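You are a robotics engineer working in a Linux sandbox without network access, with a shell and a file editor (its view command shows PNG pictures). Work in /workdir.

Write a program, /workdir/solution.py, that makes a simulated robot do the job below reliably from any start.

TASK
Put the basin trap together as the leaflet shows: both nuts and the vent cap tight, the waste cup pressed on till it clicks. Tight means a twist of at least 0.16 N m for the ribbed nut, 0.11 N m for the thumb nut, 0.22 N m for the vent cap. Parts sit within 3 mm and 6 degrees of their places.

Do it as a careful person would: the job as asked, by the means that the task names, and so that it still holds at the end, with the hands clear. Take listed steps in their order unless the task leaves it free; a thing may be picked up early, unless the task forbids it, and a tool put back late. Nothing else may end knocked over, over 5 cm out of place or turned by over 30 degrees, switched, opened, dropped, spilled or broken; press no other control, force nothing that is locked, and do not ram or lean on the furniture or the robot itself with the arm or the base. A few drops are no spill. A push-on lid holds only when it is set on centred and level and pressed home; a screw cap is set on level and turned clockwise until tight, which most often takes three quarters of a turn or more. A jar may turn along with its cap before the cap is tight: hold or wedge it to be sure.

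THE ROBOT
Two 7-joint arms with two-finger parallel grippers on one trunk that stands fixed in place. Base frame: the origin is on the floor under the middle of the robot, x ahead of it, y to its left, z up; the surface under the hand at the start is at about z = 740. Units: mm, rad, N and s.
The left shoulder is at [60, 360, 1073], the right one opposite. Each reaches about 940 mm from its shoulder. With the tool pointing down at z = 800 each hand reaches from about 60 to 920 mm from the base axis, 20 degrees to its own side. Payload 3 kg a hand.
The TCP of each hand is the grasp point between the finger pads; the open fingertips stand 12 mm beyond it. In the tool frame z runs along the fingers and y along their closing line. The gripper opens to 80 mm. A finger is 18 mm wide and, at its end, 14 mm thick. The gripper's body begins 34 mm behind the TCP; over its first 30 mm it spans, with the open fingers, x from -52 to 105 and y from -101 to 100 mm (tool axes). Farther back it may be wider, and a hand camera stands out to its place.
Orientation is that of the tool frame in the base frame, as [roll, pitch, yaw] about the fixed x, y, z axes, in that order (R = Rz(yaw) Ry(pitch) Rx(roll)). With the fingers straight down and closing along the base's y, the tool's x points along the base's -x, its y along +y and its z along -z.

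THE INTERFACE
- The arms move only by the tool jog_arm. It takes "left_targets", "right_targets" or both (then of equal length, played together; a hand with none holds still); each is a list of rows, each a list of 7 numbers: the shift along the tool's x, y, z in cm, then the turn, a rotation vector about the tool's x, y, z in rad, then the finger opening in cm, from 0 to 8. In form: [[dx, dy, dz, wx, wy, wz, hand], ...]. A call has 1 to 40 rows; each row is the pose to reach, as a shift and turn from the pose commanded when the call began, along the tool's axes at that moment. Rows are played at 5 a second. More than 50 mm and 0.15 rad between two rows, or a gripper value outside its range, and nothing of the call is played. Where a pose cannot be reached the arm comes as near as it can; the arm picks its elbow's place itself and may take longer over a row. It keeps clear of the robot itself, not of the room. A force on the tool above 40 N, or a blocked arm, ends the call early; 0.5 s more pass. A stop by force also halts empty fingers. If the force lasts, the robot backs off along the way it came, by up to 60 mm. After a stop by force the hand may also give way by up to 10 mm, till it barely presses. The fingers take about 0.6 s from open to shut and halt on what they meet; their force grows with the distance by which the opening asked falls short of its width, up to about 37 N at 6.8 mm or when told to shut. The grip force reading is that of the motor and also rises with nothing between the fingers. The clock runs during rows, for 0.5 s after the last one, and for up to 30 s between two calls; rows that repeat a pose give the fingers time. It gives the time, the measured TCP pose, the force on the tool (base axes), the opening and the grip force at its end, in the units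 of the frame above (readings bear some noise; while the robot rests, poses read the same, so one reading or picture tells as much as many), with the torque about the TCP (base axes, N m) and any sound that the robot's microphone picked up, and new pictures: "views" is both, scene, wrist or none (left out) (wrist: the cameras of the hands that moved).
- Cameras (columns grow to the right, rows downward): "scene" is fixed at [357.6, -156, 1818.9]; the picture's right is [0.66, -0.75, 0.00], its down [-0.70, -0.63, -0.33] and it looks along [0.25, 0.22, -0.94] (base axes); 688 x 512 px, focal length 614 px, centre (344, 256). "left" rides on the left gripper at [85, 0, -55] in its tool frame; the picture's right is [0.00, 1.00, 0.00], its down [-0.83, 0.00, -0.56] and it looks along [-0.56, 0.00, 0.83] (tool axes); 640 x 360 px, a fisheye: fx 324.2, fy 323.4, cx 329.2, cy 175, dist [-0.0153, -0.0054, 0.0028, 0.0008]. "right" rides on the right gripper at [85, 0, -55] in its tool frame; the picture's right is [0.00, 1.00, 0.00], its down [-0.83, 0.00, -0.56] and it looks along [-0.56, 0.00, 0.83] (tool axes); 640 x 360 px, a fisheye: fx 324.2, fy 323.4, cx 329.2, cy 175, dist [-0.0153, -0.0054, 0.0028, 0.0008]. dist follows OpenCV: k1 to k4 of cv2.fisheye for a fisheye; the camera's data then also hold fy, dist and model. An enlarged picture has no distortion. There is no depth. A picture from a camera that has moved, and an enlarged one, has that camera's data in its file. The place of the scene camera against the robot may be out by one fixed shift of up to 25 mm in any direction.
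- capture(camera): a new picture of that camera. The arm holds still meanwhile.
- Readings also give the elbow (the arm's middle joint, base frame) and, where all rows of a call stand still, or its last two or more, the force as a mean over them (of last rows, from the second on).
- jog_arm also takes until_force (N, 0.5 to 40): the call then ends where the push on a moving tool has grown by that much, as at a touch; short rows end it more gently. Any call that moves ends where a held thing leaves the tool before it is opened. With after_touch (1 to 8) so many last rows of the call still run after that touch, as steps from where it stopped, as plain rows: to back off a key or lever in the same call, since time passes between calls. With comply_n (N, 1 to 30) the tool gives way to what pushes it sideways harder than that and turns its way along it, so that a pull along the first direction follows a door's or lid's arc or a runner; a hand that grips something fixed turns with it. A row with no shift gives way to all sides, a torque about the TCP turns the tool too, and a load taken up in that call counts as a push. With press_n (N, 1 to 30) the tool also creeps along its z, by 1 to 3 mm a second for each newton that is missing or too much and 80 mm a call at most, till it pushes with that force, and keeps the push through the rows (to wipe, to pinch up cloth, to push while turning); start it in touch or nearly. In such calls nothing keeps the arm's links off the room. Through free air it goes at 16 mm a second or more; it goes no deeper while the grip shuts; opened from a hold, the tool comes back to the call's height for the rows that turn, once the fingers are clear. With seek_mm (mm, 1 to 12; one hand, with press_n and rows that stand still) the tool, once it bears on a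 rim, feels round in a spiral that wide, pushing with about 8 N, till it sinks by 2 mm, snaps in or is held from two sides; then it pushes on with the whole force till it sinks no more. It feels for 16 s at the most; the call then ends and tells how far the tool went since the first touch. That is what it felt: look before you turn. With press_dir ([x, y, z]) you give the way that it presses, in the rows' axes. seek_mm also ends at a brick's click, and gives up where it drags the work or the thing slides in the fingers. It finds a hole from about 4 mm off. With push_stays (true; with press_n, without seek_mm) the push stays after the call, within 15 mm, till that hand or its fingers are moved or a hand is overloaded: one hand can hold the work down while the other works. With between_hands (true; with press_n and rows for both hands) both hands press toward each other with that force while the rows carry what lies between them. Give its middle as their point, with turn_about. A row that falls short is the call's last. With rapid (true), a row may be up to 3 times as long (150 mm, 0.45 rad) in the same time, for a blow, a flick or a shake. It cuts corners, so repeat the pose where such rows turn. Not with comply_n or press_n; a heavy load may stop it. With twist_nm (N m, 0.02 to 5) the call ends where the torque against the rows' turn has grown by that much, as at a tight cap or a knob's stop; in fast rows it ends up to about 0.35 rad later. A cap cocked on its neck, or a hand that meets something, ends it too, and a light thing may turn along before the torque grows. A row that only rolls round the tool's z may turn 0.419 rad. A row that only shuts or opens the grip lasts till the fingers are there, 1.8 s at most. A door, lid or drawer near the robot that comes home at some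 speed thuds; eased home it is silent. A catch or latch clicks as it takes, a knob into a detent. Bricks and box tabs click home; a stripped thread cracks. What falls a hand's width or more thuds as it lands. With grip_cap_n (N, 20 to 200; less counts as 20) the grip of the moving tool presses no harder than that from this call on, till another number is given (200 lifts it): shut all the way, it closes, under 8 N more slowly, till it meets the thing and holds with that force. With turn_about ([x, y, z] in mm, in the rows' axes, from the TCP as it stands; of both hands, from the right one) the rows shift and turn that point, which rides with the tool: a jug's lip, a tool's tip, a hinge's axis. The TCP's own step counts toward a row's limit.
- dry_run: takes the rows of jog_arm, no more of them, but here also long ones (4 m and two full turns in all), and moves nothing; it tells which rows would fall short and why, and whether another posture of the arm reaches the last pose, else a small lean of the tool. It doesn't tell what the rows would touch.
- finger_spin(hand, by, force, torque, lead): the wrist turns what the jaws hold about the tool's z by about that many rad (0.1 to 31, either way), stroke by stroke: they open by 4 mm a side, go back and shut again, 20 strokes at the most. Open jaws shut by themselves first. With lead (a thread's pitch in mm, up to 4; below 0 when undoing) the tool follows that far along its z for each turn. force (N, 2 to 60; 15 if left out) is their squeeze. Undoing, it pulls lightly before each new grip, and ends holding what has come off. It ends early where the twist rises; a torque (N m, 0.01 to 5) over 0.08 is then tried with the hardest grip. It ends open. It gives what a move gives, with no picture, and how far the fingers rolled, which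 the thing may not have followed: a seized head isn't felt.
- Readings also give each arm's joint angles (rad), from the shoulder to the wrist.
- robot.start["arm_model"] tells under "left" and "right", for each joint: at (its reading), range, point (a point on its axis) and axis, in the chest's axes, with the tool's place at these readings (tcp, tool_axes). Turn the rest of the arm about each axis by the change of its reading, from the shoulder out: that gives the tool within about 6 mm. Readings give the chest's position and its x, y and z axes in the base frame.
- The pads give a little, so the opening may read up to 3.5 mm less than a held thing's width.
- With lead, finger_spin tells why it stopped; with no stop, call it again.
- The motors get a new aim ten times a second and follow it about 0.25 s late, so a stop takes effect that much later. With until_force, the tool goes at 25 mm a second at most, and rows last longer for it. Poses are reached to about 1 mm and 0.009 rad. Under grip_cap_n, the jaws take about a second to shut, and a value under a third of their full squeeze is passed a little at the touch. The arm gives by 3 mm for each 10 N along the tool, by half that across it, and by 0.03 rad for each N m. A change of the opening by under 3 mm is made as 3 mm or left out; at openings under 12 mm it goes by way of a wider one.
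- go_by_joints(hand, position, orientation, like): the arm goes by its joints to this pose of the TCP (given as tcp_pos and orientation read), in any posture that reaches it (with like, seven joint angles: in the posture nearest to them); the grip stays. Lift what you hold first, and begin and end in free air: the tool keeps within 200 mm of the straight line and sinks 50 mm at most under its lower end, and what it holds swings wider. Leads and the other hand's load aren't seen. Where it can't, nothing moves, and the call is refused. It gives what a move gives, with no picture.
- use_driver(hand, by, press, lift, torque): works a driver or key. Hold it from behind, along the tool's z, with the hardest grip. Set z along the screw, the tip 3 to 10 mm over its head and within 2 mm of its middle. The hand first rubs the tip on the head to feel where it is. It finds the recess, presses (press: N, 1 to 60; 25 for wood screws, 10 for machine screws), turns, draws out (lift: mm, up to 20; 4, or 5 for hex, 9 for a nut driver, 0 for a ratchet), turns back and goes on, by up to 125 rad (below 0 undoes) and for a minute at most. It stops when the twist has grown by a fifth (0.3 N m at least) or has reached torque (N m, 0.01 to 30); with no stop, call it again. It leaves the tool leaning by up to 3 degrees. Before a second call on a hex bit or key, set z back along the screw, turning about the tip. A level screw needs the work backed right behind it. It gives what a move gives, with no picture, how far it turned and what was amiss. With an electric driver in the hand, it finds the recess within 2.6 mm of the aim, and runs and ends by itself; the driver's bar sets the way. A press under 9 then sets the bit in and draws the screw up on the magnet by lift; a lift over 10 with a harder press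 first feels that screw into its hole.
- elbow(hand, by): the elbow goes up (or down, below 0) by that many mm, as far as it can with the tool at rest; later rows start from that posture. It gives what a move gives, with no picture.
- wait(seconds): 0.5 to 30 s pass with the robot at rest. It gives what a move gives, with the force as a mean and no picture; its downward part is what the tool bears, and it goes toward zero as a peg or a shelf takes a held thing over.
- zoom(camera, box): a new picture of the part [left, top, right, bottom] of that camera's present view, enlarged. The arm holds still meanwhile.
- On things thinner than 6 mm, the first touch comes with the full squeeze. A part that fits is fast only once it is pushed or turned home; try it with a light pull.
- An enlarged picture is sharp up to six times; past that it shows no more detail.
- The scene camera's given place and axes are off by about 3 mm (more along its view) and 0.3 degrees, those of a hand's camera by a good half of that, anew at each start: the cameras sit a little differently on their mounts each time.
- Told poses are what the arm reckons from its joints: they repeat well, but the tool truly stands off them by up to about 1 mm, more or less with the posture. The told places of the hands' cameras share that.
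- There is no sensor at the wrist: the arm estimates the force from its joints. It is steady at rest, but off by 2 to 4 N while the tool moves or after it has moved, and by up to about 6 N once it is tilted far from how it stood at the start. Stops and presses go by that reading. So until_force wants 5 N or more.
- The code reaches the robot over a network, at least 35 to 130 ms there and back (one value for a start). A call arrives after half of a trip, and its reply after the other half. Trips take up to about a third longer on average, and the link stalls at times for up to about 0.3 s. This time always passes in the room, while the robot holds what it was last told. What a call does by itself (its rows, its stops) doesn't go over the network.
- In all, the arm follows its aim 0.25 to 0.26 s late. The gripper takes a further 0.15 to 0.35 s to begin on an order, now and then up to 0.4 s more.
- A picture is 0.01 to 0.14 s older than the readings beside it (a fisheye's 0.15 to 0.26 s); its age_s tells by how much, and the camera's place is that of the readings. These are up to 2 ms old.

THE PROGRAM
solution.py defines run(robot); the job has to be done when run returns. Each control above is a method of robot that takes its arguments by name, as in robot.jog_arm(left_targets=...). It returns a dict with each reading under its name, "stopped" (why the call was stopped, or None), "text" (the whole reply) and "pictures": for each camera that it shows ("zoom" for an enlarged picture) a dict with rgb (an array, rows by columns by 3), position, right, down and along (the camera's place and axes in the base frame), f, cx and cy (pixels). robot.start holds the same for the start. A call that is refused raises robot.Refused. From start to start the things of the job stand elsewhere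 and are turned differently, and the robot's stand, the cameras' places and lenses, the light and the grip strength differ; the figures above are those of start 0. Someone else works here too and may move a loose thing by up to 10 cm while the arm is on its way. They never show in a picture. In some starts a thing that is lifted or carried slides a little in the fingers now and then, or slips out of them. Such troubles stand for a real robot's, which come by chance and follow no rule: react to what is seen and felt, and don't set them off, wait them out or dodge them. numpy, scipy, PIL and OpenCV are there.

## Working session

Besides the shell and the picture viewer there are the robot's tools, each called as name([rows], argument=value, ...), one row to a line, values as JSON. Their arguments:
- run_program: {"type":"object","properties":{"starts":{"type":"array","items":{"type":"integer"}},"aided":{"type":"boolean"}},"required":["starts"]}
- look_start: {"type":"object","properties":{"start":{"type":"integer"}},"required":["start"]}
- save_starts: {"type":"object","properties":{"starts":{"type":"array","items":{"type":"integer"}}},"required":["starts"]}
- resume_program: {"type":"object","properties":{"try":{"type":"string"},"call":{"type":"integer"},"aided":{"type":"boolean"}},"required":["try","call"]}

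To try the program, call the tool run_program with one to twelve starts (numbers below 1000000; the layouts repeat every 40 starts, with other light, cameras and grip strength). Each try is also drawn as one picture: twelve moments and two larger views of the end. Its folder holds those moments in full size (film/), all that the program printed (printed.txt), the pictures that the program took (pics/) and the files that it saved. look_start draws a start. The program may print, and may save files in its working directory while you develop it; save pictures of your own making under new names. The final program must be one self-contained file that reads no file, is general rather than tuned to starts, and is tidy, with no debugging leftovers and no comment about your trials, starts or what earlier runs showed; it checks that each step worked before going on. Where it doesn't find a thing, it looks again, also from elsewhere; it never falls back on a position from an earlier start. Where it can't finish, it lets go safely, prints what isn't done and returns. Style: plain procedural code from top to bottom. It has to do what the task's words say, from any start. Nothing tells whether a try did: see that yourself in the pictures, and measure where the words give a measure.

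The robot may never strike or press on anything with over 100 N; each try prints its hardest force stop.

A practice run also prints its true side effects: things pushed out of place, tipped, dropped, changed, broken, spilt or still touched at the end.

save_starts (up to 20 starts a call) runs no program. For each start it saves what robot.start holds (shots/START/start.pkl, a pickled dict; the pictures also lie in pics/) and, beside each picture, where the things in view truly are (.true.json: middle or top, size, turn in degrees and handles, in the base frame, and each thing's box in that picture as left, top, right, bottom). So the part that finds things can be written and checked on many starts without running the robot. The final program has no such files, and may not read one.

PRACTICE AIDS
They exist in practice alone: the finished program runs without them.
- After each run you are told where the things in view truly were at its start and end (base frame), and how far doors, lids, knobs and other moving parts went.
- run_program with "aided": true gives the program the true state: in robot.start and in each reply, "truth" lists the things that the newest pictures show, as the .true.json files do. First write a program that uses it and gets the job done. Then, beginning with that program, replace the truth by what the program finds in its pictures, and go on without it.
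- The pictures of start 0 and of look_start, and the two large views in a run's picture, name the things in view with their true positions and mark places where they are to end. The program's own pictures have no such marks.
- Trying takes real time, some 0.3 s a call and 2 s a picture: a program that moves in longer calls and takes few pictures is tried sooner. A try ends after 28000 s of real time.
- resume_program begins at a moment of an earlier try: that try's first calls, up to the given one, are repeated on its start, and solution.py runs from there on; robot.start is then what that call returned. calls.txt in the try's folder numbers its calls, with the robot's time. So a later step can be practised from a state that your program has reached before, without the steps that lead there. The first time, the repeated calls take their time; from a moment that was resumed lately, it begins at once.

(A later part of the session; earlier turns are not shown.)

```bash
cd /workdir; cat src/30_motion* src/40_survey*
```

```text
# ---------------------------------------------------------------- moving and looking

ARMS = {hand: {'bias': np.zeros(3), 'lens_shift': np.zeros(3), 'opening': 80.0, 'holds': None} for hand in ('left', 'right')}
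FIXTURES = {}  # trap, board and leaflet: (middle of the foot, yaw)
PARTS = {}  # the necks, and each part that has been seen and isn't held: (foot, axis)
LAST_SEEN = {}  # each part whose place is in doubt: where to look for it first
MOUNTED = []
CLICKS = []


class Trouble(Exception):
    """A step did not go as it should."""


def note(reply):
    """Keeps the readings of a reply."""
    for hand, arm in ARMS.items():
        if hand + '_tcp_pos' in reply:
            at = reply[hand + '_tcp_pos'] + arm['bias']
            if np.linalg.norm(at - arm.get('at', 0)) > 0.3:
                arm['aim'] = at
            arm['at'] = at
            arm['axes'] = Rotation.from_euler('xyz', reply[hand + '_orientation']).as_matrix()
            arm['width'] = reply[hand + '_width']
            arm['force'] = np.array(reply[hand + '_ft_force'], float)
            arm['joints'] = np.array(reply[hand + '_joint angles'], float)
    if 'snap' in str(reply.get('heard')) or 'click' in str(reply.get('heard')):
        CLICKS.append(reply['heard'])
    return reply


def read_start(robot):
    note(robot.start)
    for hand, arm in ARMS.items():
        lens = {key: value for key, value in robot.start['pictures'][hand].items() if key != 'rgb'}
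        for key in ('right', 'down', 'along'):
            lens[key] = lens[key] @ arm['axes']
        lens['position'] = (lens['position'] - arm['at']) @ arm['axes']
        model = {key: np.array(value, float) for key, value in robot.start['arm_model'][hand].items()}
        for key in ('point', 'axis', 'tcp', 'tool_axes'):
            model[key] = model[key] @ robot.start['chest axes']
        for key in ('point', 'tcp'):
            model[key] += robot.start['chest position']
        arm.update(model=model, shoulder=model['point'][0], lens=lens)


def tool_axes(yaw, lean=0.0):
    """Fingers down. At yaw 0 the camera is on the robot's side; a lean above 0 swings the fingertips away from it."""
    return turn(UP * yaw) @ np.diag([-1.0, 1.0, -1.0]) @ turn([0, -lean, 0])


def bearing(hand, at):
    """The direction in which points lie from the hand's shoulder."""
    offset = at - ARMS[hand]['shoulder']
    return np.arctan2(offset[..., 1], offset[..., 0])


def easy_yaw(hand, at):
    """The yaw of a tool over this point that has the wrist in the middle of its range."""
    model = ARMS[hand]['model']
    return bearing(hand, at) - model['axis'][6] @ model['tool_axes'][2] * model['range'][6].mean()


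def heading(hand, at, axes):
    """The tool's yaw, counted so that it runs on without a jump over the whole range of the wrist."""
    middle = easy_yaw(hand, at)
    return middle + (np.arctan2(-axes[..., 0, 1], axes[..., 1, 1]) - middle + np.pi) % (2 * np.pi) - np.pi


def poses_between(hand, start, end, step):
    """Tool poses along a straight line, so many mm apart at most. The wrist turns the way that is open to it."""
    yaw = heading(hand, *end) - heading(hand, *start)
    tip = Rotation.from_matrix(start[1].T @ turn(-UP * yaw) @ end[1]).as_rotvec()
    count = int(max(np.linalg.norm(end[0] - start[0]) / step, (abs(yaw) + np.linalg.norm(tip)) / 0.14)) + 1
    return [(start[0] + (end[0] - start[0]) * s, turn(UP * yaw * s) @ start[1] @ turn(tip * s))
            for s in np.arange(1, count + 1) / count]


def follow(robot, hand, poses, **options):
    """Takes the tool through these poses, one a row. Gives the reason if it was stopped on the way.

    Rows count from the pose last commanded (the aim), round which the measured one scatters."""
    arm = ARMS[hand]
    while poses:
        turned = np.cumsum([np.linalg.norm(a[1] - b[1]) for a, b in zip([(0, arm['axes'])] + poses, poses)])
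        count = min(np.searchsorted(turned, 4.0), 40)
        batch, poses = poses[:count], poses[count:]
        rows = [[*map(float, (at - arm['aim']) @ arm['axes'] / 10),
                 *map(float, Rotation.from_matrix(arm['axes'].T @ axes).as_rotvec()), arm['opening'] / 10] for at, axes in batch]
        reply = note(robot.jog_arm(**{hand + '_targets': rows}, **{key: value for key, value in options.items() if value}))
        if arm['holds'] and ('left the tool' in (reply['stopped'] or '') or arm['width'] < 0.4 * arm['holds']['width']):
            raise lost(hand)
        miss = arm['at'] - batch[-1][0]
        if reply['stopped'] or ('out of reach' in reply['text'] and np.linalg.norm(miss) > 4):
            return reply['stopped'] or 'out of reach'
        if np.linalg.norm(miss) < 2.5:
            arm['aim'] = batch[-1][0] + 0.35 * miss


def lost(hand):
    """Notes that a part has slipped out of a hand, and gives the trouble to raise."""
    arm = ARMS[hand]
    name, arm['holds'] = arm['holds']['name'], None
    LAST_SEEN[name] = arm['at']
    return Trouble(f'the {TITLE[name]} slipped out of the fingers')


def move(robot, hand, at=None, axes=None, opening=None, step=30.0, rest=0, **options):
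    """Moves the tool in a straight line by so many mm a row, then rests for some rows. Gives the reason of a stop."""
    arm = ARMS[hand]
    goal = arm['at'] if at is None else at, arm['axes'] if axes is None else axes
    if opening is not None:
        arm['opening'] = float(np.clip(opening, 0, 80))
    return follow(robot, hand, poses_between(hand, (arm['at'], arm['axes']), goal, step) + [goal] * rest, **options)


def load_pose(hand):
    """The foot and the axis of the part that a hand holds."""
    arm = ARMS[hand]
    return arm['at'] + arm['axes'] @ arm['holds']['foot'], arm['axes'] @ arm['holds']['axis']


def hand_camera(hand):
    """The data of a hand's camera where it is now."""
    arm = ARMS[hand]
    camera = dict(arm['lens'], position=arm['at'] + arm['axes'] @ (arm['lens']['position'] + arm['lens_shift']))
    for key in ('right', 'down', 'along'):
        camera[key] = arm['axes'] @ camera[key]
    return camera


def box_corners(x, y, z):
    return np.array([(a, b, c) for a in x for b in y for c in z], float)


def finger_mask(picture, at, axes, width):
    """What a hand's own fingers cover in its picture."""
    mask, gap = np.zeros(picture['rgb'].shape[:2], np.uint8), width / 2
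    pad = box_corners((-10.5, 10.5), (gap - 1.5, gap + 16), (-12, 12.5))
    shank = np.vstack([box_corners((-11, 11), (gap + 5, gap + 17), [-10]), box_corners((-12, 12), (gap + 14, gap + 29), [-36])])
    for side in (-1, 1):
        for corners in (pad, shank):
            paint_hull(mask, picture, at + (corners * [1, side, 1]) @ axes.T)
    return mask


def close_up(robot, hand, points, margin):
    """An enlarged picture of these points with so many mm round them; what the fingers cover is marked as hidden."""
    arm, camera = ARMS[hand], hand_camera(hand)
    pixels = project(camera, points)
    border = margin * camera['f'] / np.linalg.norm(points.mean(0) - camera['position'])
    low, high = np.maximum(pixels.min(0) - border, 0), np.minimum(pixels.max(0) + border, [640, 360])
    if (high - low).min() < 12:
        raise Trouble('the place is out of view')
    picture = dict(robot.zoom(camera=hand, box=[int(v) for v in (*low, *high)])['pictures']['zoom'])
    picture['position'] = picture['position'] + arm['axes'] @ arm['lens_shift'] + arm['bias']
    picture['hidden'] = finger_mask(picture, arm['at'], arm['axes'], arm['width'])
    return picture


def stack_under(name, foot):
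    """The neck and the mounted parts that share this part's place, each with the height of its foot over this one's."""
    return [(other, PARTS[other][0][2] - foot[2]) for other in ('inlet', 'vent', *MOUNTED)
            if other != name and np.linalg.norm((PARTS[other][0] - foot)[:2]) < 10]


def measure(robot, hand, name, foot, axis=UP, sideways=3.0, above=-12, **search):
    """The fit of a part or a neck to an enlarged picture."""
    holds = ARMS[hand]['holds']
    picture = close_up(robot, hand, hull_points(name, foot, axis, above), sideways + 3)
    if holds and holds['name'] != name:
        paint_hull(picture['hidden'], picture, hull_points(holds['name'], *load_pose(hand)))
    return fit_part(picture, name, foot, axis, sideways, above=above, stack=stack_under(name, foot), **search)


# ---------------------------------------------------------------- finding things in wide pictures

# log(green / red), log(green / blue) and log(green), each less that of the table top: middles, then spreads.
COLOURS = {
    'table': ((0, 0, -0.1), (0.09, 0.08, 0.45)),
    'white': ((-0.25, -0.18, 0.3), (0.06, 0.07, 0.45)),
    'dark': ((-0.31, -0.08, -1.15), (0.11, 0.14, 0.42)),
    'wood': ((-0.47, 0.19, 0), (0.1, 0.13, 0.45)),
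    'blue': ((-0.1, -0.58, -0.35), (0.16, 0.17, 0.4)),
    'red': ((-1.05, 0.08, -0.5), (0.22, 0.16, 0.4)),
    'green': ((0.3, 0.42, 0.0), (0.16, 0.15, 0.45)),
    'yellow': ((-0.43, 1.15, 0.1), (0.17, 0.36, 0.5)),
}
LOOKS = {'pipe': ('white', 'dark', 'blue'), 'washer': ('blue',), 'nut': ('white', 'dark'), 'ring': ('red',),
         'seat': ('green',), 'float': ('yellow',), 'cap': ('white', 'dark'), 'cup': ('white', 'dark', 'yellow'),
         'gasket': ('dark',), 'strainer': ('white', 'dark'), 'thumb': ('yellow',), 'cover': ('white', 'dark')}

# The things that stay on the table are told by patches seen from above: colour, height, x and y ranges, weight.
# Their x points away from the robot and their y to its left.
PATCHES = {
    'trap': [('wood', 12, (-50, 50), (-110, 110), 2), ('wood', 12, (-62, 62), (-122, 122), -1),
             ('white', 100, (-18, 18), (-125, 62), 2), ('white', 100, (-30, 30), (-137, 74), -1)],
    'board': [('wood', 11, (-30, 30), (-145, 145), 2), ('wood', 11, (-40, 40), (-155, 155), -1),
              ('table', 11, (-30, 30), (-145, 145), -2), ('table', 11, (-40, 40), (-155, 155), 1)],
    'leaflet': [('table', 0, (-116, -96), (-210, 210), 1), ('table', 0, (-96, -76), (-210, 210), -1),
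                ('white', 0, (-96, -76), (-210, 210), 0.5),
                ('table', 40, (-86, -46), (-230, 230), 1), ('table', 40, (-86, -46), (-210, 210), -1.5)],
}
# Their solid blocks: x, y and z ranges.
BLOCKS = {
    'trap': [((-50, 50), (-110, 110), (0, 12)), ((-34, 34), (-55, 55), (0, 66)), ((-24, 24), (-69, 69), (0, 122)),
             ((-24, 24), (-132, -45), (76, 128)), ((-21, 21), (-66, -24), (0, 145))],
    'board': [((-30, 30), (-145, 145), (0, 17))],
    'leaflet': [((-96 + 0.5 * z, 97), (-210, 210), (z, z + 5)) for z in range(0, 265, 5)],
}
CELL = 3.0
GRID = np.stack(np.meshgrid(np.arange(240, 1200, CELL), np.arange(-760, 860, CELL), indexing='ij'), -1)
BARE = np.zeros(GRID.shape[:2], bool)  # where the table top has been seen


def placed(name, points):
    """Points of a fixture's own frame in the base frame."""
    middle, yaw = FIXTURES[name]
    return middle + np.asarray(points, float) @ turn(UP * yaw).T


def ground(point):
    """The height of what a part would lie on at this place."""
    for name in ('trap', 'board'):
        middle, yaw = FIXTURES[name]
        x, y, z = BLOCKS[name][0]
        if (np.abs((point - middle) @ turn(UP * yaw))[:2] < [x[1], y[1]]).all():
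            return TABLE + z[1]
    return TABLE


def tint_of(rgb):
    light = np.log(cv2.GaussianBlur(rgb.astype(np.float32), (0, 0), 0.6) + 10)
    return np.dstack([light[..., 1] - light[..., 0], light[..., 1] - light[..., 2], light[..., 1]])


def table_tint(rgb):
    """The tint that the green table top has in a wide picture."""
    tint = tint_of(rgb)
    greenish = (tint[..., 0] > 0.12) & (tint[..., 1] > 0.03)
    return np.median(tint[greenish] if greenish.any() else tint.reshape(-1, 3), 0)


def colour_maps(rgb, table):
    """For each colour, how likely each pixel is to be of it."""
    tint = tint_of(rgb) - table
    near = {colour: (1 + (((tint - np.float32(middle)) / np.float32(spread)) ** 2).sum(2) / 6) ** -5
            for colour, (middle, spread) in COLOURS.items()}
    total = sum(near.values()) + 1e-5
    return {colour: m / total for colour, m in near.items()}


def colour_share(picture, table, name, fit):
    """How much of what a close picture should show of a part has the part's colour."""
    frame = swing(UP, fit.axis)
    points = SKIN[name].reshape(-1, 3)[::3]
    points = points[in_sight(points, (picture['position'] - fit.foot) @ frame, [(name, 0), *stack_under(name, fit.foot)])]
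    small = cv2.resize(picture['rgb'], None, fx=0.25, fy=0.25, interpolation=cv2.INTER_AREA)
    colours = colour_maps(small, table)
    u, v = np.clip(project(picture, fit.foot + points @ frame.T) / 4, 0, np.array(small.shape[1::-1]) - 1).astype(int).T
    shown = picture['hidden'][4 * v, 4 * u] == 0
    return sum(colours[colour][v, u] for colour in LOOKS[name]) @ shown / (shown.sum() + 1)


def as_view(picture, hand_at, hand_axes, width):
    """A hand's wide picture with its colour maps; what the hand itself covers is marked as hidden."""
    view = dict(picture, colours=colour_maps(picture['rgb'], table_tint(picture['rgb'])))
    view['hidden'] = cv2.dilate(finger_mask(view, hand_at, hand_axes, width), np.ones((9, 9), np.uint8))
    view['hidden'][-36:] = 1
    view['hidden'][:, :16] = 1
    view['hidden'][:, -16:] = 1
    return view


def from_above(views, colours, z):
    """How much of these colours the views show, on the whole, at each cell of the level z."""
    points = np.dstack([GRID, np.full(GRID.shape[:2], z)])
    total, count = 0, 0.05
    for view in views:
        levels = view.setdefault('levels', {})
        if z not in levels:
            pixels = project(view, points).astype(np.float32)
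            steep = unit(view['position'] - points)[..., 2].astype(np.float32)
            levels[z] = pixels, steep ** 4 * cv2.remap(1 - view['hidden'], pixels, None, cv2.INTER_NEAREST)
        pixels, weight = levels[z]
        total = total + weight * cv2.remap(sum(view['colours'][c] for c in colours), pixels, None, cv2.INTER_LINEAR)
        count = count + weight
    return total / count


def find_fixture(views, name, allowed):
    """The foot's middle, the yaw and the fit (0 to 1) of the place among the allowed cells that suits a fixture best."""
    patches = PATCHES[name]
    maps = {(colour, z): from_above(views, [colour], TABLE + z) for colour, z, *_ in patches}
    reach = np.arange(-84, 85) * CELL
    x, y = np.meshgrid(reach, reach, indexing='ij')
    best = -1, None, None
    for yaw in np.radians(np.arange(-40, 41, 2)):
        u, v = x * np.cos(yaw) + y * np.sin(yaw), y * np.cos(yaw) - x * np.sin(yaw)
        kernels = {key: np.zeros(x.shape, np.float32) for key in maps}
        for colour, z, (u0, u1), (v0, v1), weight in patches:
            inside = np.minimum(np.minimum(u - u0, u1 - u), np.minimum(v - v0, v1 - v))
            kernels[colour, z] += weight * np.clip(inside / CELL + 0.5, 0, 1)
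        score = sum(cv2.filter2D(maps[key], -1, kernels[key], borderType=cv2.BORDER_CONSTANT) for key in maps)
        score = np.where(allowed, score / sum(np.maximum(k, 0).sum() for k in kernels.values()), -1)
        if score.max() > best[0]:
            best = float(score.max()), np.r_[GRID.reshape(-1, 2)[score.argmax()], TABLE], yaw
    return best[1], best[2], best[0]


def hide_fixtures(view):
    """Marks what the trap's body, the parts on it and the leaflet cover in a view as hidden."""
    for name in MOUNTED:
        paint_hull(view['hidden'], view, hull_points(name, *PARTS[name]))
    for name, blocks in (('trap', BLOCKS['trap'][1:]), ('leaflet', BLOCKS['leaflet'])):
        for x, y, z in blocks:
            cuts = np.linspace(*y, 7)
            for piece in zip(cuts, cuts[1:]):
                paint_hull(view['hidden'], view, placed(name, box_corners(x, piece, z)))
    view['levels'] = {}


def outline_fit(views, name, foot, axis):
    """Shifts a part over the table to where its outline best bounds its colour in all views. Gives the foot and the fit."""
    rings = foot + SKIN[name] @ swing(UP, axis).T
    middle = middle_of(name, foot, axis)
    shifts = np.array([(x, y, 0) for x in range(-14, 15) for y in range(-14, 15)], float)
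    total, count = np.zeros(len(shifts)), 0.15
    for view in views:
        pixels = project(view, rings)
        low, high = pixels.min((0, 1)).astype(int) - 4, pixels.max((0, 1)).astype(int) + 6
        if (low < -20).any() or (high > [660, 380]).any():
            continue
        shape = np.zeros((high - low)[::-1], np.uint8)
        cv2.polylines(shape, np.round((pixels - low) * 16).astype(np.int32), True, 1, shift=4)
        shape = cv2.morphologyEx(shape, cv2.MORPH_CLOSE, np.ones((2, 2), np.uint8), anchor=(0, 0))
        inner = (shape - 0.2 * cv2.erode(shape, np.ones((7, 7), np.uint8))).astype(np.float32)
        outer = (cv2.dilate(shape, np.ones((7, 7), np.uint8)) - shape).astype(np.float32)
        size, centre = tuple(int(n) for n in high - low + 60), tuple(float(c) for c in (low + high - 1) / 2)
        seen = cv2.getRectSubPix(1 - view['hidden'].astype(np.float32), size, centre)
        seen[:max(0, 30 - low[1])] = 0
        colour = seen * cv2.getRectSubPix(sum(view['colours'][c] for c in LOOKS[name]), size, centre)
        sums = [cv2.matchTemplate(m, band / band.sum(), cv2.TM_CCORR) for band in (inner, outer) for m in (colour, seen)]
        u, v = np.clip(project(view, middle + shifts) - project(view, middle) + 30.5, 0, 60).astype(int).T
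        inside, inside_seen, outside, outside_seen = (s[v, u] for s in sums)
        weight = (inside_seen * outside_seen) * unit(view['position'] - middle)[2] ** 2
        total += weight * (inside / (inside_seen + 0.01) - outside / (outside_seen + 0.01))
        count = count + weight
    best = np.argmax(total / count)
    return foot + shifts[best], float((total / count)[best])


def likely_places(views, name):
    """Places on the table where a spot of the part's colour and size stands out."""
    r = np.hypot(*np.mgrid[-16:17, -16:17]) * CELL
    spot = (r <= RADIUS[name]) & (r >= (BORE[name] if name in RINGS else 0))
    halo = (r <= RADIUS[name] + 15) & ~spot
    spots = cv2.filter2D(from_above(views, LOOKS[name], TABLE + 18), -1, spot / spot.sum() - halo / halo.sum())
    on_table = cv2.GaussianBlur(from_above(views, ('table', 'wood'), TABLE), (0, 0), 35 / CELL) > 0.25
    peaks = np.flatnonzero((spots == cv2.dilate(spots, np.ones((11, 11), np.uint8))) & (spots > 0.08) & on_table)
    places = [GRID.reshape(-1, 2)[k] for k in peaks[np.argsort(-spots.ravel()[peaks])][:14]]
    return [np.r_[place, ground(np.r_[place, 0])] for place in places]


def find_parts(views, names):
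    """Shares the spots in the views out among these parts. Gives foot, axis and fit of each part that gets one."""
    places, found = [], {}
    for row, name in enumerate(names):
        for place in likely_places(views, name):
            foot, fit = outline_fit(views, name, place, UP)
            column = next((k for k, other in enumerate(places) if np.linalg.norm((other - foot)[:2]) < 19), len(places))
            if name in PARTS and fit > 0.3 and np.linalg.norm(PARTS[name][0] - foot) < 12:
                fit += 0.15
            if fit > 0.3 and fit > found.get((row, column), (0, 0, 0))[2]:
                found[row, column] = foot, UP, fit
                places += [foot] * (column == len(places))
    fits = np.zeros((len(names), len(places)))
    for key, (foot, axis, fit) in found.items():
        fits[key] = fit
    return {names[key[0]]: found[key] for key in zip(*linear_sum_assignment(-fits ** 2)) if key in found}


def likely_poses(views, name):
    """For each spot of the views that may be this part, standing or fallen, its poses there; the likeliest come first."""
    axes = [leaning(tilt, towards) for tilt in set(RESTS[name][:45 if name in RINGS else None])
            for towards in (np.radians(np.arange(0, 360, 30)) if np.sin(tilt) > 0.1 else [0])]
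    others = [middle_of(other, *PARTS[other]) for other in STEPS if other in PARTS and other not in LAST_SEEN]
    spots = []
    for place in likely_places(views, name):
        if all(np.linalg.norm((place - other)[:2]) > 19 for other in others):
            poses = []
            for axis in axes:
                foot, fit = outline_fit(views, name, laid(name, place, axis), axis)
                foot, fit = outline_fit(views, name, foot, axis) if fit > 0.2 else (foot, fit)
                if all(np.linalg.norm((middle_of(name, foot, axis) - other)[:2]) > 19 for other in others):
                    poses.append((foot, axis, fit))
            spots.append(sorted(poses, key=lambda pose: -pose[2]))
    return sorted((poses for poses in spots if poses and poses[0][2] > 0.25), key=lambda poses: -poses[0][2])
```

```bash
cd /workdir; cat src/50_reach* src/60_look* src/65_search*
```

```text
# ---------------------------------------------------------------- reach and clearance

def chain(hand, joints):
    """For rows of joint angles: the points and the directions of the joints' axes, and the tool's place and axes."""
    model = ARMS[hand]['model']
    spin, shift = np.tile(np.eye(3), (len(joints), 1, 1)), np.zeros((len(joints), 3))
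    points, directions = [], []
    for k in range(7):
        points.append(spin @ model['point'][k] + shift)
        directions.append(spin @ model['axis'][k])
        spin = turn(directions[k] * (joints[:, k] - model['at'][k])[:, None]) @ spin
        shift = points[k] - spin @ model['point'][k]
    return np.stack(points, 1), np.stack(directions, 1), spin @ model['tcp'] + shift, spin @ model['tool_axes'].T


def solve_joints(hand, ats, axes, joints):
    """Joint angles for tool poses, sought from the given ones, and how far each set stays from the joints' ends."""
    low, high = ARMS[hand]['model']['range'].T
    for damping in np.geomspace(100, 3, 30):
        points, directions, at, frames = chain(hand, joints)
        miss = np.c_[ats - at, 300 * Rotation.from_matrix(axes @ frames.transpose(0, 2, 1)).as_rotvec()]
        rates = np.concatenate([np.cross(directions, at[:, None] - points), 300 * directions], 2)
        step = rates @ np.linalg.solve(rates.transpose(0, 2, 1) @ rates + damping ** 2 * np.eye(6), miss[..., None])
        joints = np.clip(joints + np.clip(step[..., 0], -0.4, 0.4), low, high)
    leeway = np.minimum(joints - low, high - joints).min(1)
    return joints, np.where(np.linalg.norm(miss, axis=1) < 0.5, leeway, -1)


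def box_skin(x, y, z, step):
    """Points on the faces of a box."""
    sides = [np.linspace(a, b, int(np.ceil((b - a) / step)) + 1) for a, b in (x, y, z)]
    grid = np.stack(np.meshgrid(*sides), -1).reshape(-1, 3)
    return grid[((grid == grid.min(0)) | (grid == grid.max(0))).any(1)]


# The gripper's body, its camera and the last two links in the tool frame, and the lower half of a ball.
HAND = np.vstack([*[box_skin((-x, x), (-101, 101), (z, z), 11) for x, z in zip(np.linspace(21, 30, 6), np.linspace(-33, -100, 6))],
                  box_skin((-52, -26), (-17, 17), (-90, -48), 12), box_skin((26, 76), (-14, 14), (-95, -60), 14),
                  [88, 0, -57] + box_skin((-13, 13), (-13, 13), (-13, 13), 9) @ turn([0, 0.59, 0]),
                  box_skin((-33, 33), (44, 92), (-157, -106), 16), box_skin((-12, 12), (-101, -44), (-150, -106), 16),
                  *[circle(45 if z > -160 else 49, z, 24) for z in range(-106, -300, -24)]])
BALL = np.vstack([circle(np.sin(a), -np.cos(a), int(3 + 22 * np.sin(a))) for a in np.arange(0.1, 1.6, 0.28)])
# The forearm as balls: how far back from the wrist, how far toward the robot's middle, and the radius.
FOREARM = np.array([(0, -5, 58), (0, 40, 56), (0, 80, 56), (50, 85, 46), (95, 80, 40), (140, 70, 40), (190, 50, 46),
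                    (240, 20, 58), (290, 0, 62), (340, 0, 64), (390, 0, 70)])


def tool_points(opening, holds=None):
    """Points all over the hand, its fingers and what they hold, in the tool frame."""
    gap = opening / 2
    finger = np.vstack([box_skin((-9, 9), (gap, gap + 15), (-12, 12), 5), box_skin((-11, 11), (gap + 5, gap + 28), (-34, -22), 8)])
    load = [hull_points(holds['name'], holds['foot'], holds['axis'])] if holds else []
    return np.vstack([HAND, finger, finger * [1, -1, 1], *load])


def arm_points(hand, joints, tool):
    """Points all over the tool and under the forearm, for rows of joint angles."""
    points, directions, at, axes = chain(hand, joints)
    sign = np.sign(ARMS[hand]['shoulder'][1])
    middles = points[:, 4:5] + sign * FOREARM[:, :2] @ (directions[:, 4:6] * [[1], [-1]])
    balls = middles[:, :, None] + FOREARM[:, 2, None, None] * BALL
    return np.concatenate([at[:, None] + tool @ axes.transpose(0, 2, 1), balls.reshape(len(joints), -1, 3)], 1)


def within_reach(hand, ats, axes):
    """Places of the tool, drawn in where the arm would be fully stretched, and how many mm it is short of that."""
    model = ARMS[hand]['model']
    shoulder, elbow, wrist = model['point'][[0, 3, 5]]
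    offset, pointing = model['tool_axes'] @ (model['tcp'] - wrist), axes[..., 2]
    line = ats - offset[2] * pointing - shoulder
    line -= np.hypot(*offset[:2]) * unit(line - pointing * (line * pointing).sum(-1, keepdims=True))
    spare = np.linalg.norm(elbow - shoulder) + np.linalg.norm(wrist - elbow) - np.linalg.norm(line, axis=-1)
    return ats + unit(line * [1, 1, 0]) * 1.1 * np.minimum(spare - 3, 0)[..., None], spare


def elbow_up(hand, ats, axes):
    """The arm's usual posture for tool poses, and how far it stays from the joints' ends."""
    model = ARMS[hand]['model']
    roll = model['axis'][6] @ model['tool_axes'][2]
    seeds = np.tile([0, 0.5, 0, 1.7, 0, 0.94, 0], (len(ats), 1))
    seeds[:, 0] = bearing(hand, ats) * model['axis'][0][2]
    seeds[:, 6] = (bearing(hand, ats) - heading(hand, ats, axes)) * roll
    return solve_joints(hand, within_reach(hand, ats, axes)[0], axes, seeds)


def cells_of(points):
    """The rows and columns of the grid that lie under these points."""
    cells = np.clip(np.round((points[..., :2] - GRID[0, 0]) / CELL), 0, np.array(GRID.shape[:2]) - 1).astype(np.int32)
    return cells[..., 0], cells[..., 1]


def heights(parts, skip=()):
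    """The height of the fixtures and of these parts at each cell."""
    solids = [placed(name, box_corners(*block)) for name in FIXTURES for block in BLOCKS[name]]
    for name, (foot, axis) in parts.items():
        rims = hull_points(name, foot, axis).reshape(-1, 20, 3)
        solids += [] if name in skip else list(np.concatenate([rims, np.roll(rims, 1, 0)], 1))
    field = np.full(GRID.shape[:2], TABLE, np.float32)
    for points in sorted(solids, key=lambda solid: solid[:, 2].max()):
        cv2.fillConvexPoly(field, cv2.convexHull(np.stack(cells_of(points)[::-1], 1)), float(points[:, 2].max()))
    return field


def widened(field, margin):
    size = 2 * round(margin / CELL) + 1
    return cv2.dilate(field, cv2.getStructuringElement(cv2.MORPH_ELLIPSE, (size, size)))


def room(points, field, floor):
    """How many mm, up to 21, each set of points keeps from all that stands out of the floor; -1 if it meets something."""
    cells, kept = cells_of(points), np.full(len(points), -1.0)
    for margin in (0, 3, 6, 9, 15, 21):
        tops = widened(field, margin)[cells]
        kept[(points[..., 2] >= np.where(tops > floor + 0.5, tops + min(margin, 9), floor)).all(1)] = margin
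    return kept


def ease(hand, ats, axes, tool, field, floor, least_spare=4.0):
    """How well the arm stands at each of these tool poses; below 0 it can't, or it comes too near something."""
    (joints, leeway), spare = elbow_up(hand, ats, axes), within_reach(hand, ats, axes)[1]
    kept = room(arm_points(hand, joints, tool), field, floor)
    twist = np.abs(heading(hand, ats, axes) - easy_yaw(hand, ats))
    merit = 10 + np.sqrt(np.clip(kept, 0, 15)) * 2 + np.sqrt(np.clip(spare, 0, 64)) - 0.4 * twist ** 2
    return np.where((kept >= 3) & (spare > least_spare) & (leeway > 0.03) & (twist < 2.55), merit, -1)


Pose = namedtuple('Pose', 'hand at axes ease')


def easiest(poses):
    """The easiest of these poses; None if the arm can take none of them."""
    return max((pose for pose in poses if pose.ease >= 0), key=lambda pose: pose.ease, default=None)


def poses_over(hand, at, tool, field, floor, least_spare):
    """The choices of holding the tool straight down at a place, all round."""
    frames = np.array([tool_axes(easy_yaw(hand, at) + yaw) for yaw in np.linspace(-2.2, 2.2, 23)])
    merits = ease(hand, np.tile(at, (23, 1)), frames, tool, field, floor, least_spare)
    return [Pose(hand, at, *choice) for choice in zip(frames, merits)]


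def resting_pose(hand):
    shoulder = ARMS[hand]['shoulder']
    return shoulder + [290, 70 * np.sign(shoulder[1]), 50], tool_axes(0)


def park(robot, hand):
    """Takes a hand up and to its own side."""
    if np.linalg.norm(ARMS[hand]['at'] - resting_pose(hand)[0]) > 70:
        pass_over(robot, hand, *resting_pose(hand))


def travel(robot, hand, at, axes, opening=None):
    """Takes a hand to a pose, with the other one out of the way."""
    for other in ARMS:
        if other != hand and 'steadies' not in ARMS[other]:
            park(robot, other)
    pass_over(robot, hand, at, axes, opening)


def pass_over(robot, hand, at, axes, opening=None):
    """Takes a hand to a pose, or as near as it reaches, along a path that rises over whatever stands between."""
    arm = ARMS[hand]
    poses = [(arm['at'], arm['axes'])] + poses_between(hand, (arm['at'], arm['axes']), (at, axes), 25)
    ats, frames = (np.array(column) for column in zip(*poses))
    tool = np.vstack([tool_points(width, arm['holds']) for width in {arm['width'], opening or arm['width']}])
    points = arm_points(hand, elbow_up(hand, ats, frames)[0], tool)
    levels = ats[:, 2] + np.maximum(widened(heights(PARTS), 27)[cells_of(points)] + 15 - points[..., 2], 0).max(1)
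    index = np.arange(len(levels))
    levels = (levels - 18 * np.maximum(np.abs(index[:, None] - index) - 1, 0)).max(1)
    ats[:, 2] = np.minimum(np.maximum.accumulate(levels), np.maximum.accumulate(levels[::-1])[::-1])
    path = list(zip(within_reach(hand, ats, frames)[0], frames))
    at = within_reach(hand, at, axes)[0]
    stopped = ats[0, 2] > arm['at'][2] + 2 and move(robot, hand, *path[0])
    arm['opening'] = arm['opening'] if opening is None else opening
    path = [(arm['at'], arm['axes']), *path[1:]]
    rows = [pose for start, end in zip(path, path[1:]) for pose in poses_between(hand, start, end, 45)] + path[-1:]
    stopped = stopped or follow(robot, hand, rows + poses_between(hand, path[-1], (at, axes), 15) + [(at, axes)] * 3)
    if stopped:
        raise Trouble(f'the {hand} hand did not get through: {stopped}')


# ---------------------------------------------------------------- looking over the table

def look_at(robot, spots):
    """Wide views of these spots of the table, each by the hand on its side."""
    views = []
    for x, y in sorted(spots, key=lambda spot: (spot[1] < 0, spot)):
        hand = 'right' if y < 0 else 'left'
        arm = ARMS[hand]
        offset = np.array([max(x - 50, 340), np.clip(y, -560, 600)]) - arm['shoulder'][:2]
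        at = np.r_[arm['shoulder'][:2] + offset * min(1, 700 / np.linalg.norm(offset)), 1100]
        travel(robot, hand, at, tool_axes(0, np.arctan2(x - at[0] + 60, 450) - 0.59), 80)
        picture = robot.capture(camera=hand)['pictures'][hand]
        arm.setdefault('table tint', table_tint(picture['rgb']))
        picture = dict(picture, position=picture['position'] + arm['axes'] @ arm['lens_shift'] + arm['bias'])
        views.append(as_view(picture, arm['at'], arm['axes'], arm['width']))
    return views


def table_spots(rows, columns):
    """Spots of the table, given from the trap."""
    middle = FIXTURES['trap'][0]
    return [(middle[0] + x, middle[1] + y) for x in rows for y in columns]


def note_parts(views):
    """Brings the places of the loose parts up to date with what these views show. Those that have moved are in doubt."""
    for view in views:
        hide_fixtures(view)
    shown = from_above(views, COLOURS, TABLE) > 0.85
    names = [name for name in STEPS if name not in MOUNTED and (name not in PARTS or shown[cells_of(PARTS[name][0])])]
    found = find_parts(views, names)
    for name in names:
        if name in PARTS and (name not in found or np.linalg.norm(found[name][0] - PARTS[name][0]) > 12):
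            LAST_SEEN[name] = (found.get(name) or PARTS[name])[0]
        if name in found and (name in LAST_SEEN or name not in PARTS):
            PARTS[name] = found[name][:2]


def survey(robot):
    """Finds the trap, the board, the leaflet and the parts."""
    views = []
    for spots in ([(x, y) for x in (550, 770) for y in (-170, 170)], [(x, y) for x in (430, 660, 900) for y in (-330, 0, 330)]):
        views += look_at(robot, spots)
        middle, yaw, fit = find_fixture(views, 'trap', True)
        if fit > 0.35:
            break
    else:
        raise Trouble('the trap is not to be seen')
    FIXTURES['trap'] = middle, yaw
    distance = np.linalg.norm(GRID - middle[:2], axis=-1)
    for rows, columns in (((-90, 130), (-400, 450)), ((-170, 40, 250), (-300, 0, 300, 560))):
        views += look_at(robot, table_spots(rows, columns))
        FIXTURES['trap'] = find_fixture(views, 'trap', distance < 40)[:2]
        FIXTURES['board'] = find_fixture(views, 'board', distance > 150)[:2]
        FIXTURES['leaflet'] = find_fixture(views, 'leaflet', (GRID[..., 0] > middle[0] + 120) & (distance < 550))[:2]
        note_parts(views)
        LAST_SEEN.clear()
        if all(name in PARTS for name in STEPS):
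            break
    BARE[:] = from_above(views, ['table'], TABLE) > 0.6
    for name in STEPS:
        if name not in PARTS:
            LAST_SEEN[name] = middle
    PARTS['inlet'], PARTS['vent'] = ((rim, UP) for rim in placed('trap', [(0, 45, 125), (0, -45, 145)]))


def calibrate(robot, hand):
    """Finds how a hand's camera sits on its mount, by looking at one thing from three sides."""
    arm = ARMS[hand]
    for name in sorted(PARTS, key=lambda name: (name in STEPS, np.linalg.norm(PARTS[name][0] - arm['shoulder']))):
        foot = PARTS[name][0]
        at = foot + UP * (HEIGHT[name] + 55)
        frames = np.array([tool_axes(easy_yaw(hand, at) + yaw) for yaw in (1.7, 0, -1.7)])
        if name in RINGS or ease(hand, np.tile(at, (3, 1)), frames, tool_points(80), heights(PARTS), TABLE).min() < 0:
            continue
        sights = []
        for axes in frames:
            travel(robot, hand, at, axes, 80)
            sights.append((arm['axes'], measure(robot, hand, name, foot, sideways=9, depth=7, above=-10)))
        rows = np.vstack([np.c_[np.eye(2), -axes[:2, :2]] for axes, fit in sights])
        seen = np.array([fit.foot for axes, fit in sights])
        answer = np.linalg.lstsq(rows, seen[:, :2].ravel(), rcond=None)[0]
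        if min(fit.share for axes, fit in sights) > 0.7 and np.abs(rows @ answer - seen[:, :2].ravel()).max() < 0.7:
            arm['lens_shift'] = np.r_[answer[2:], seen[:, 2].mean() - foot[2]]
            return
    raise Trouble(f'the {hand} camera could not be set right')


def viewpoints(name, foot, axis=UP):
    """The easiest pose of each hand over a place from which it sees a part there, the easier one first."""
    at, field = middle_of(name, foot, axis), heights(PARTS)
    at[2] = max(hull_points(name, foot, axis)[:, 2].max() + 45, widened(field, 30)[cells_of(at)] - 15)
    poses = [easiest(poses_over(hand, at, tool_points(80), field, TABLE, -20)) for hand in ARMS]
    return {pose.hand: pose for pose in sorted(filter(None, poses), key=lambda pose: -pose.ease)}


def measure_necks(robot):
    """Measures the necks with each hand that gets over them, and makes the hands agree on where they are."""
    measured = []
    for hand, arm in ARMS.items():
        for neck in sorted(('inlet', 'vent'), key=lambda neck: neck not in measured):
            pose = viewpoints(neck, PARTS[neck][0]).get(hand)
            if not pose or (neck in measured and arm['bias'].any()):
                continue
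            travel(robot, hand, pose.at, pose.axes, 80)
            fit = measure(robot, hand, neck, PARTS[neck][0], sideways=9, depth=2)
            if fit.share < 0.7:
                raise Trouble(f'the {TITLE[neck]} is not where it seemed to be')
            off = (fit.foot - PARTS[neck][0]) * [1, 1, 0]
            if neck in measured:
                arm.update(bias=-off, at=arm['at'] - off, aim=arm['aim'] - off)
            else:
                PARTS[neck] = PARTS[neck][0] + off, UP
                measured.append(neck)
    if len(measured) < 2:
        raise Trouble('the trap is out of reach')
    middle, across = (PARTS['inlet'][0] + PARTS['vent'][0]) / 2, PARTS['inlet'][0] - PARTS['vent'][0]
    FIXTURES['trap'] = np.r_[middle[:2], TABLE], np.arctan2(-across[0], across[1])


# ---------------------------------------------------------------- looking for a part that has gone astray

def forget(name):
    """Notes that a part isn't where it was thought to be, and gives the trouble to raise."""
    foot, axis = PARTS.pop(name)
    LAST_SEEN[name] = middle_of(name, foot, axis)
    return Trouble(f'the {TITLE[name]} is not where it should be')


def examine(robot, hand, name, guesses, loose):
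    """The fit that a close picture bears out best, starting from these guesses at a part's foot and axis; None if none."""
    picture = close_up(robot, hand, np.vstack([hull_points(name, *guess) for guess in guesses]), 12)
    fits = [fit_part(picture, name, foot, axis, 8, 5, 0.3 * (loose or abs(axis[2]) < 0.99), -99, stack_under(name, foot))
            for foot, axis in guesses]
    for fit in sorted(fits, key=lambda fit: -fit.support):
        if fit.share > 0.72 and colour_share(picture, ARMS[hand]['table tint'], name, fit) > 0.35:
            return fit


def found(name, fit):
    foot, axis = fit.foot, fit.axis
    if name in EITHER_WAY_UP and axis[2] < 0:
        foot, axis = foot + axis * HEIGHT[name], -axis
    PARTS[name] = foot, axis
    LAST_SEEN.pop(name)


def find_on_neck(robot, name):
    """Looks for a part on its neck, from where it belongs up to where it may have caught."""
    step = STEPS[name]
    rim = PARTS[step.neck][0]
    guesses = [(rim + UP * z, UP) for z in np.arange(step.home, max(step.set_on, step.home) + 12, 8)]
    if name in RINGS:
        for towards in np.radians(np.arange(0, 360, 45)):
            axis = leaning(0.45, towards)
            guesses.append((rim + UP * (step.set_on - 5) + 2 * axis * [1, 1, 0], axis))
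    for pose in viewpoints(name, rim + UP * step.set_on).values():
        travel(robot, pose.hand, pose.at, pose.axes, 80)
        fit = examine(robot, pose.hand, name, guesses, True)
        if fit:
            return fit


def find_on_table(robot, name, spots):
    """Looks for a part, standing or fallen, in wide views of these spots, and then closely where it seems to be."""
    views = look_at(robot, spots)
    note_parts(views)
    PARTS.pop(name, None)
    for poses in likely_poses(views, name)[:3]:
        guesses = [(foot, axis) for k, (foot, axis, fit) in enumerate(poses) if k < 3 or abs(axis[2]) > 0.99]
        guesses += [(foot + axis * HEIGHT[name], -axis) for foot, axis in guesses if abs(axis[2]) < 0.99]
        for pose in list(viewpoints(name, *guesses[0]).values())[:1]:
            travel(robot, pose.hand, pose.at, pose.axes, 80)
            fit = examine(robot, pose.hand, name, guesses, False)
            if fit:
                middle = middle_of(name, fit.foot, fit.axis)
                rests = laid(name, np.r_[middle[:2], ground(middle)], fit.axis)
                return fit._replace(foot=rests) if abs(rests[2] - fit.foot[2]) < 3 else fit


def search(robot, name):
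    """Looks for a part where it was last seen, then all over the table."""
    x, y = place = LAST_SEEN[name][:2]
    PARTS.pop(name, None)
    at_neck = np.linalg.norm(place - PARTS[STEPS[name].neck][0][:2]) < 60 and all(n in MOUNTED for n in steps_before(name))
    fit = (at_neck and find_on_neck(robot, name)
           or find_on_table(robot, name, [(x - 70, y - 70), (x - 70, y + 70), (x + 110, y)])
           or find_on_table(robot, name, table_spots((-120, 110), (-450, -150, 150, 450))))
    if not fit:
        raise Trouble(f'the {TITLE[name]} is not to be seen')
    found(name, fit)
```

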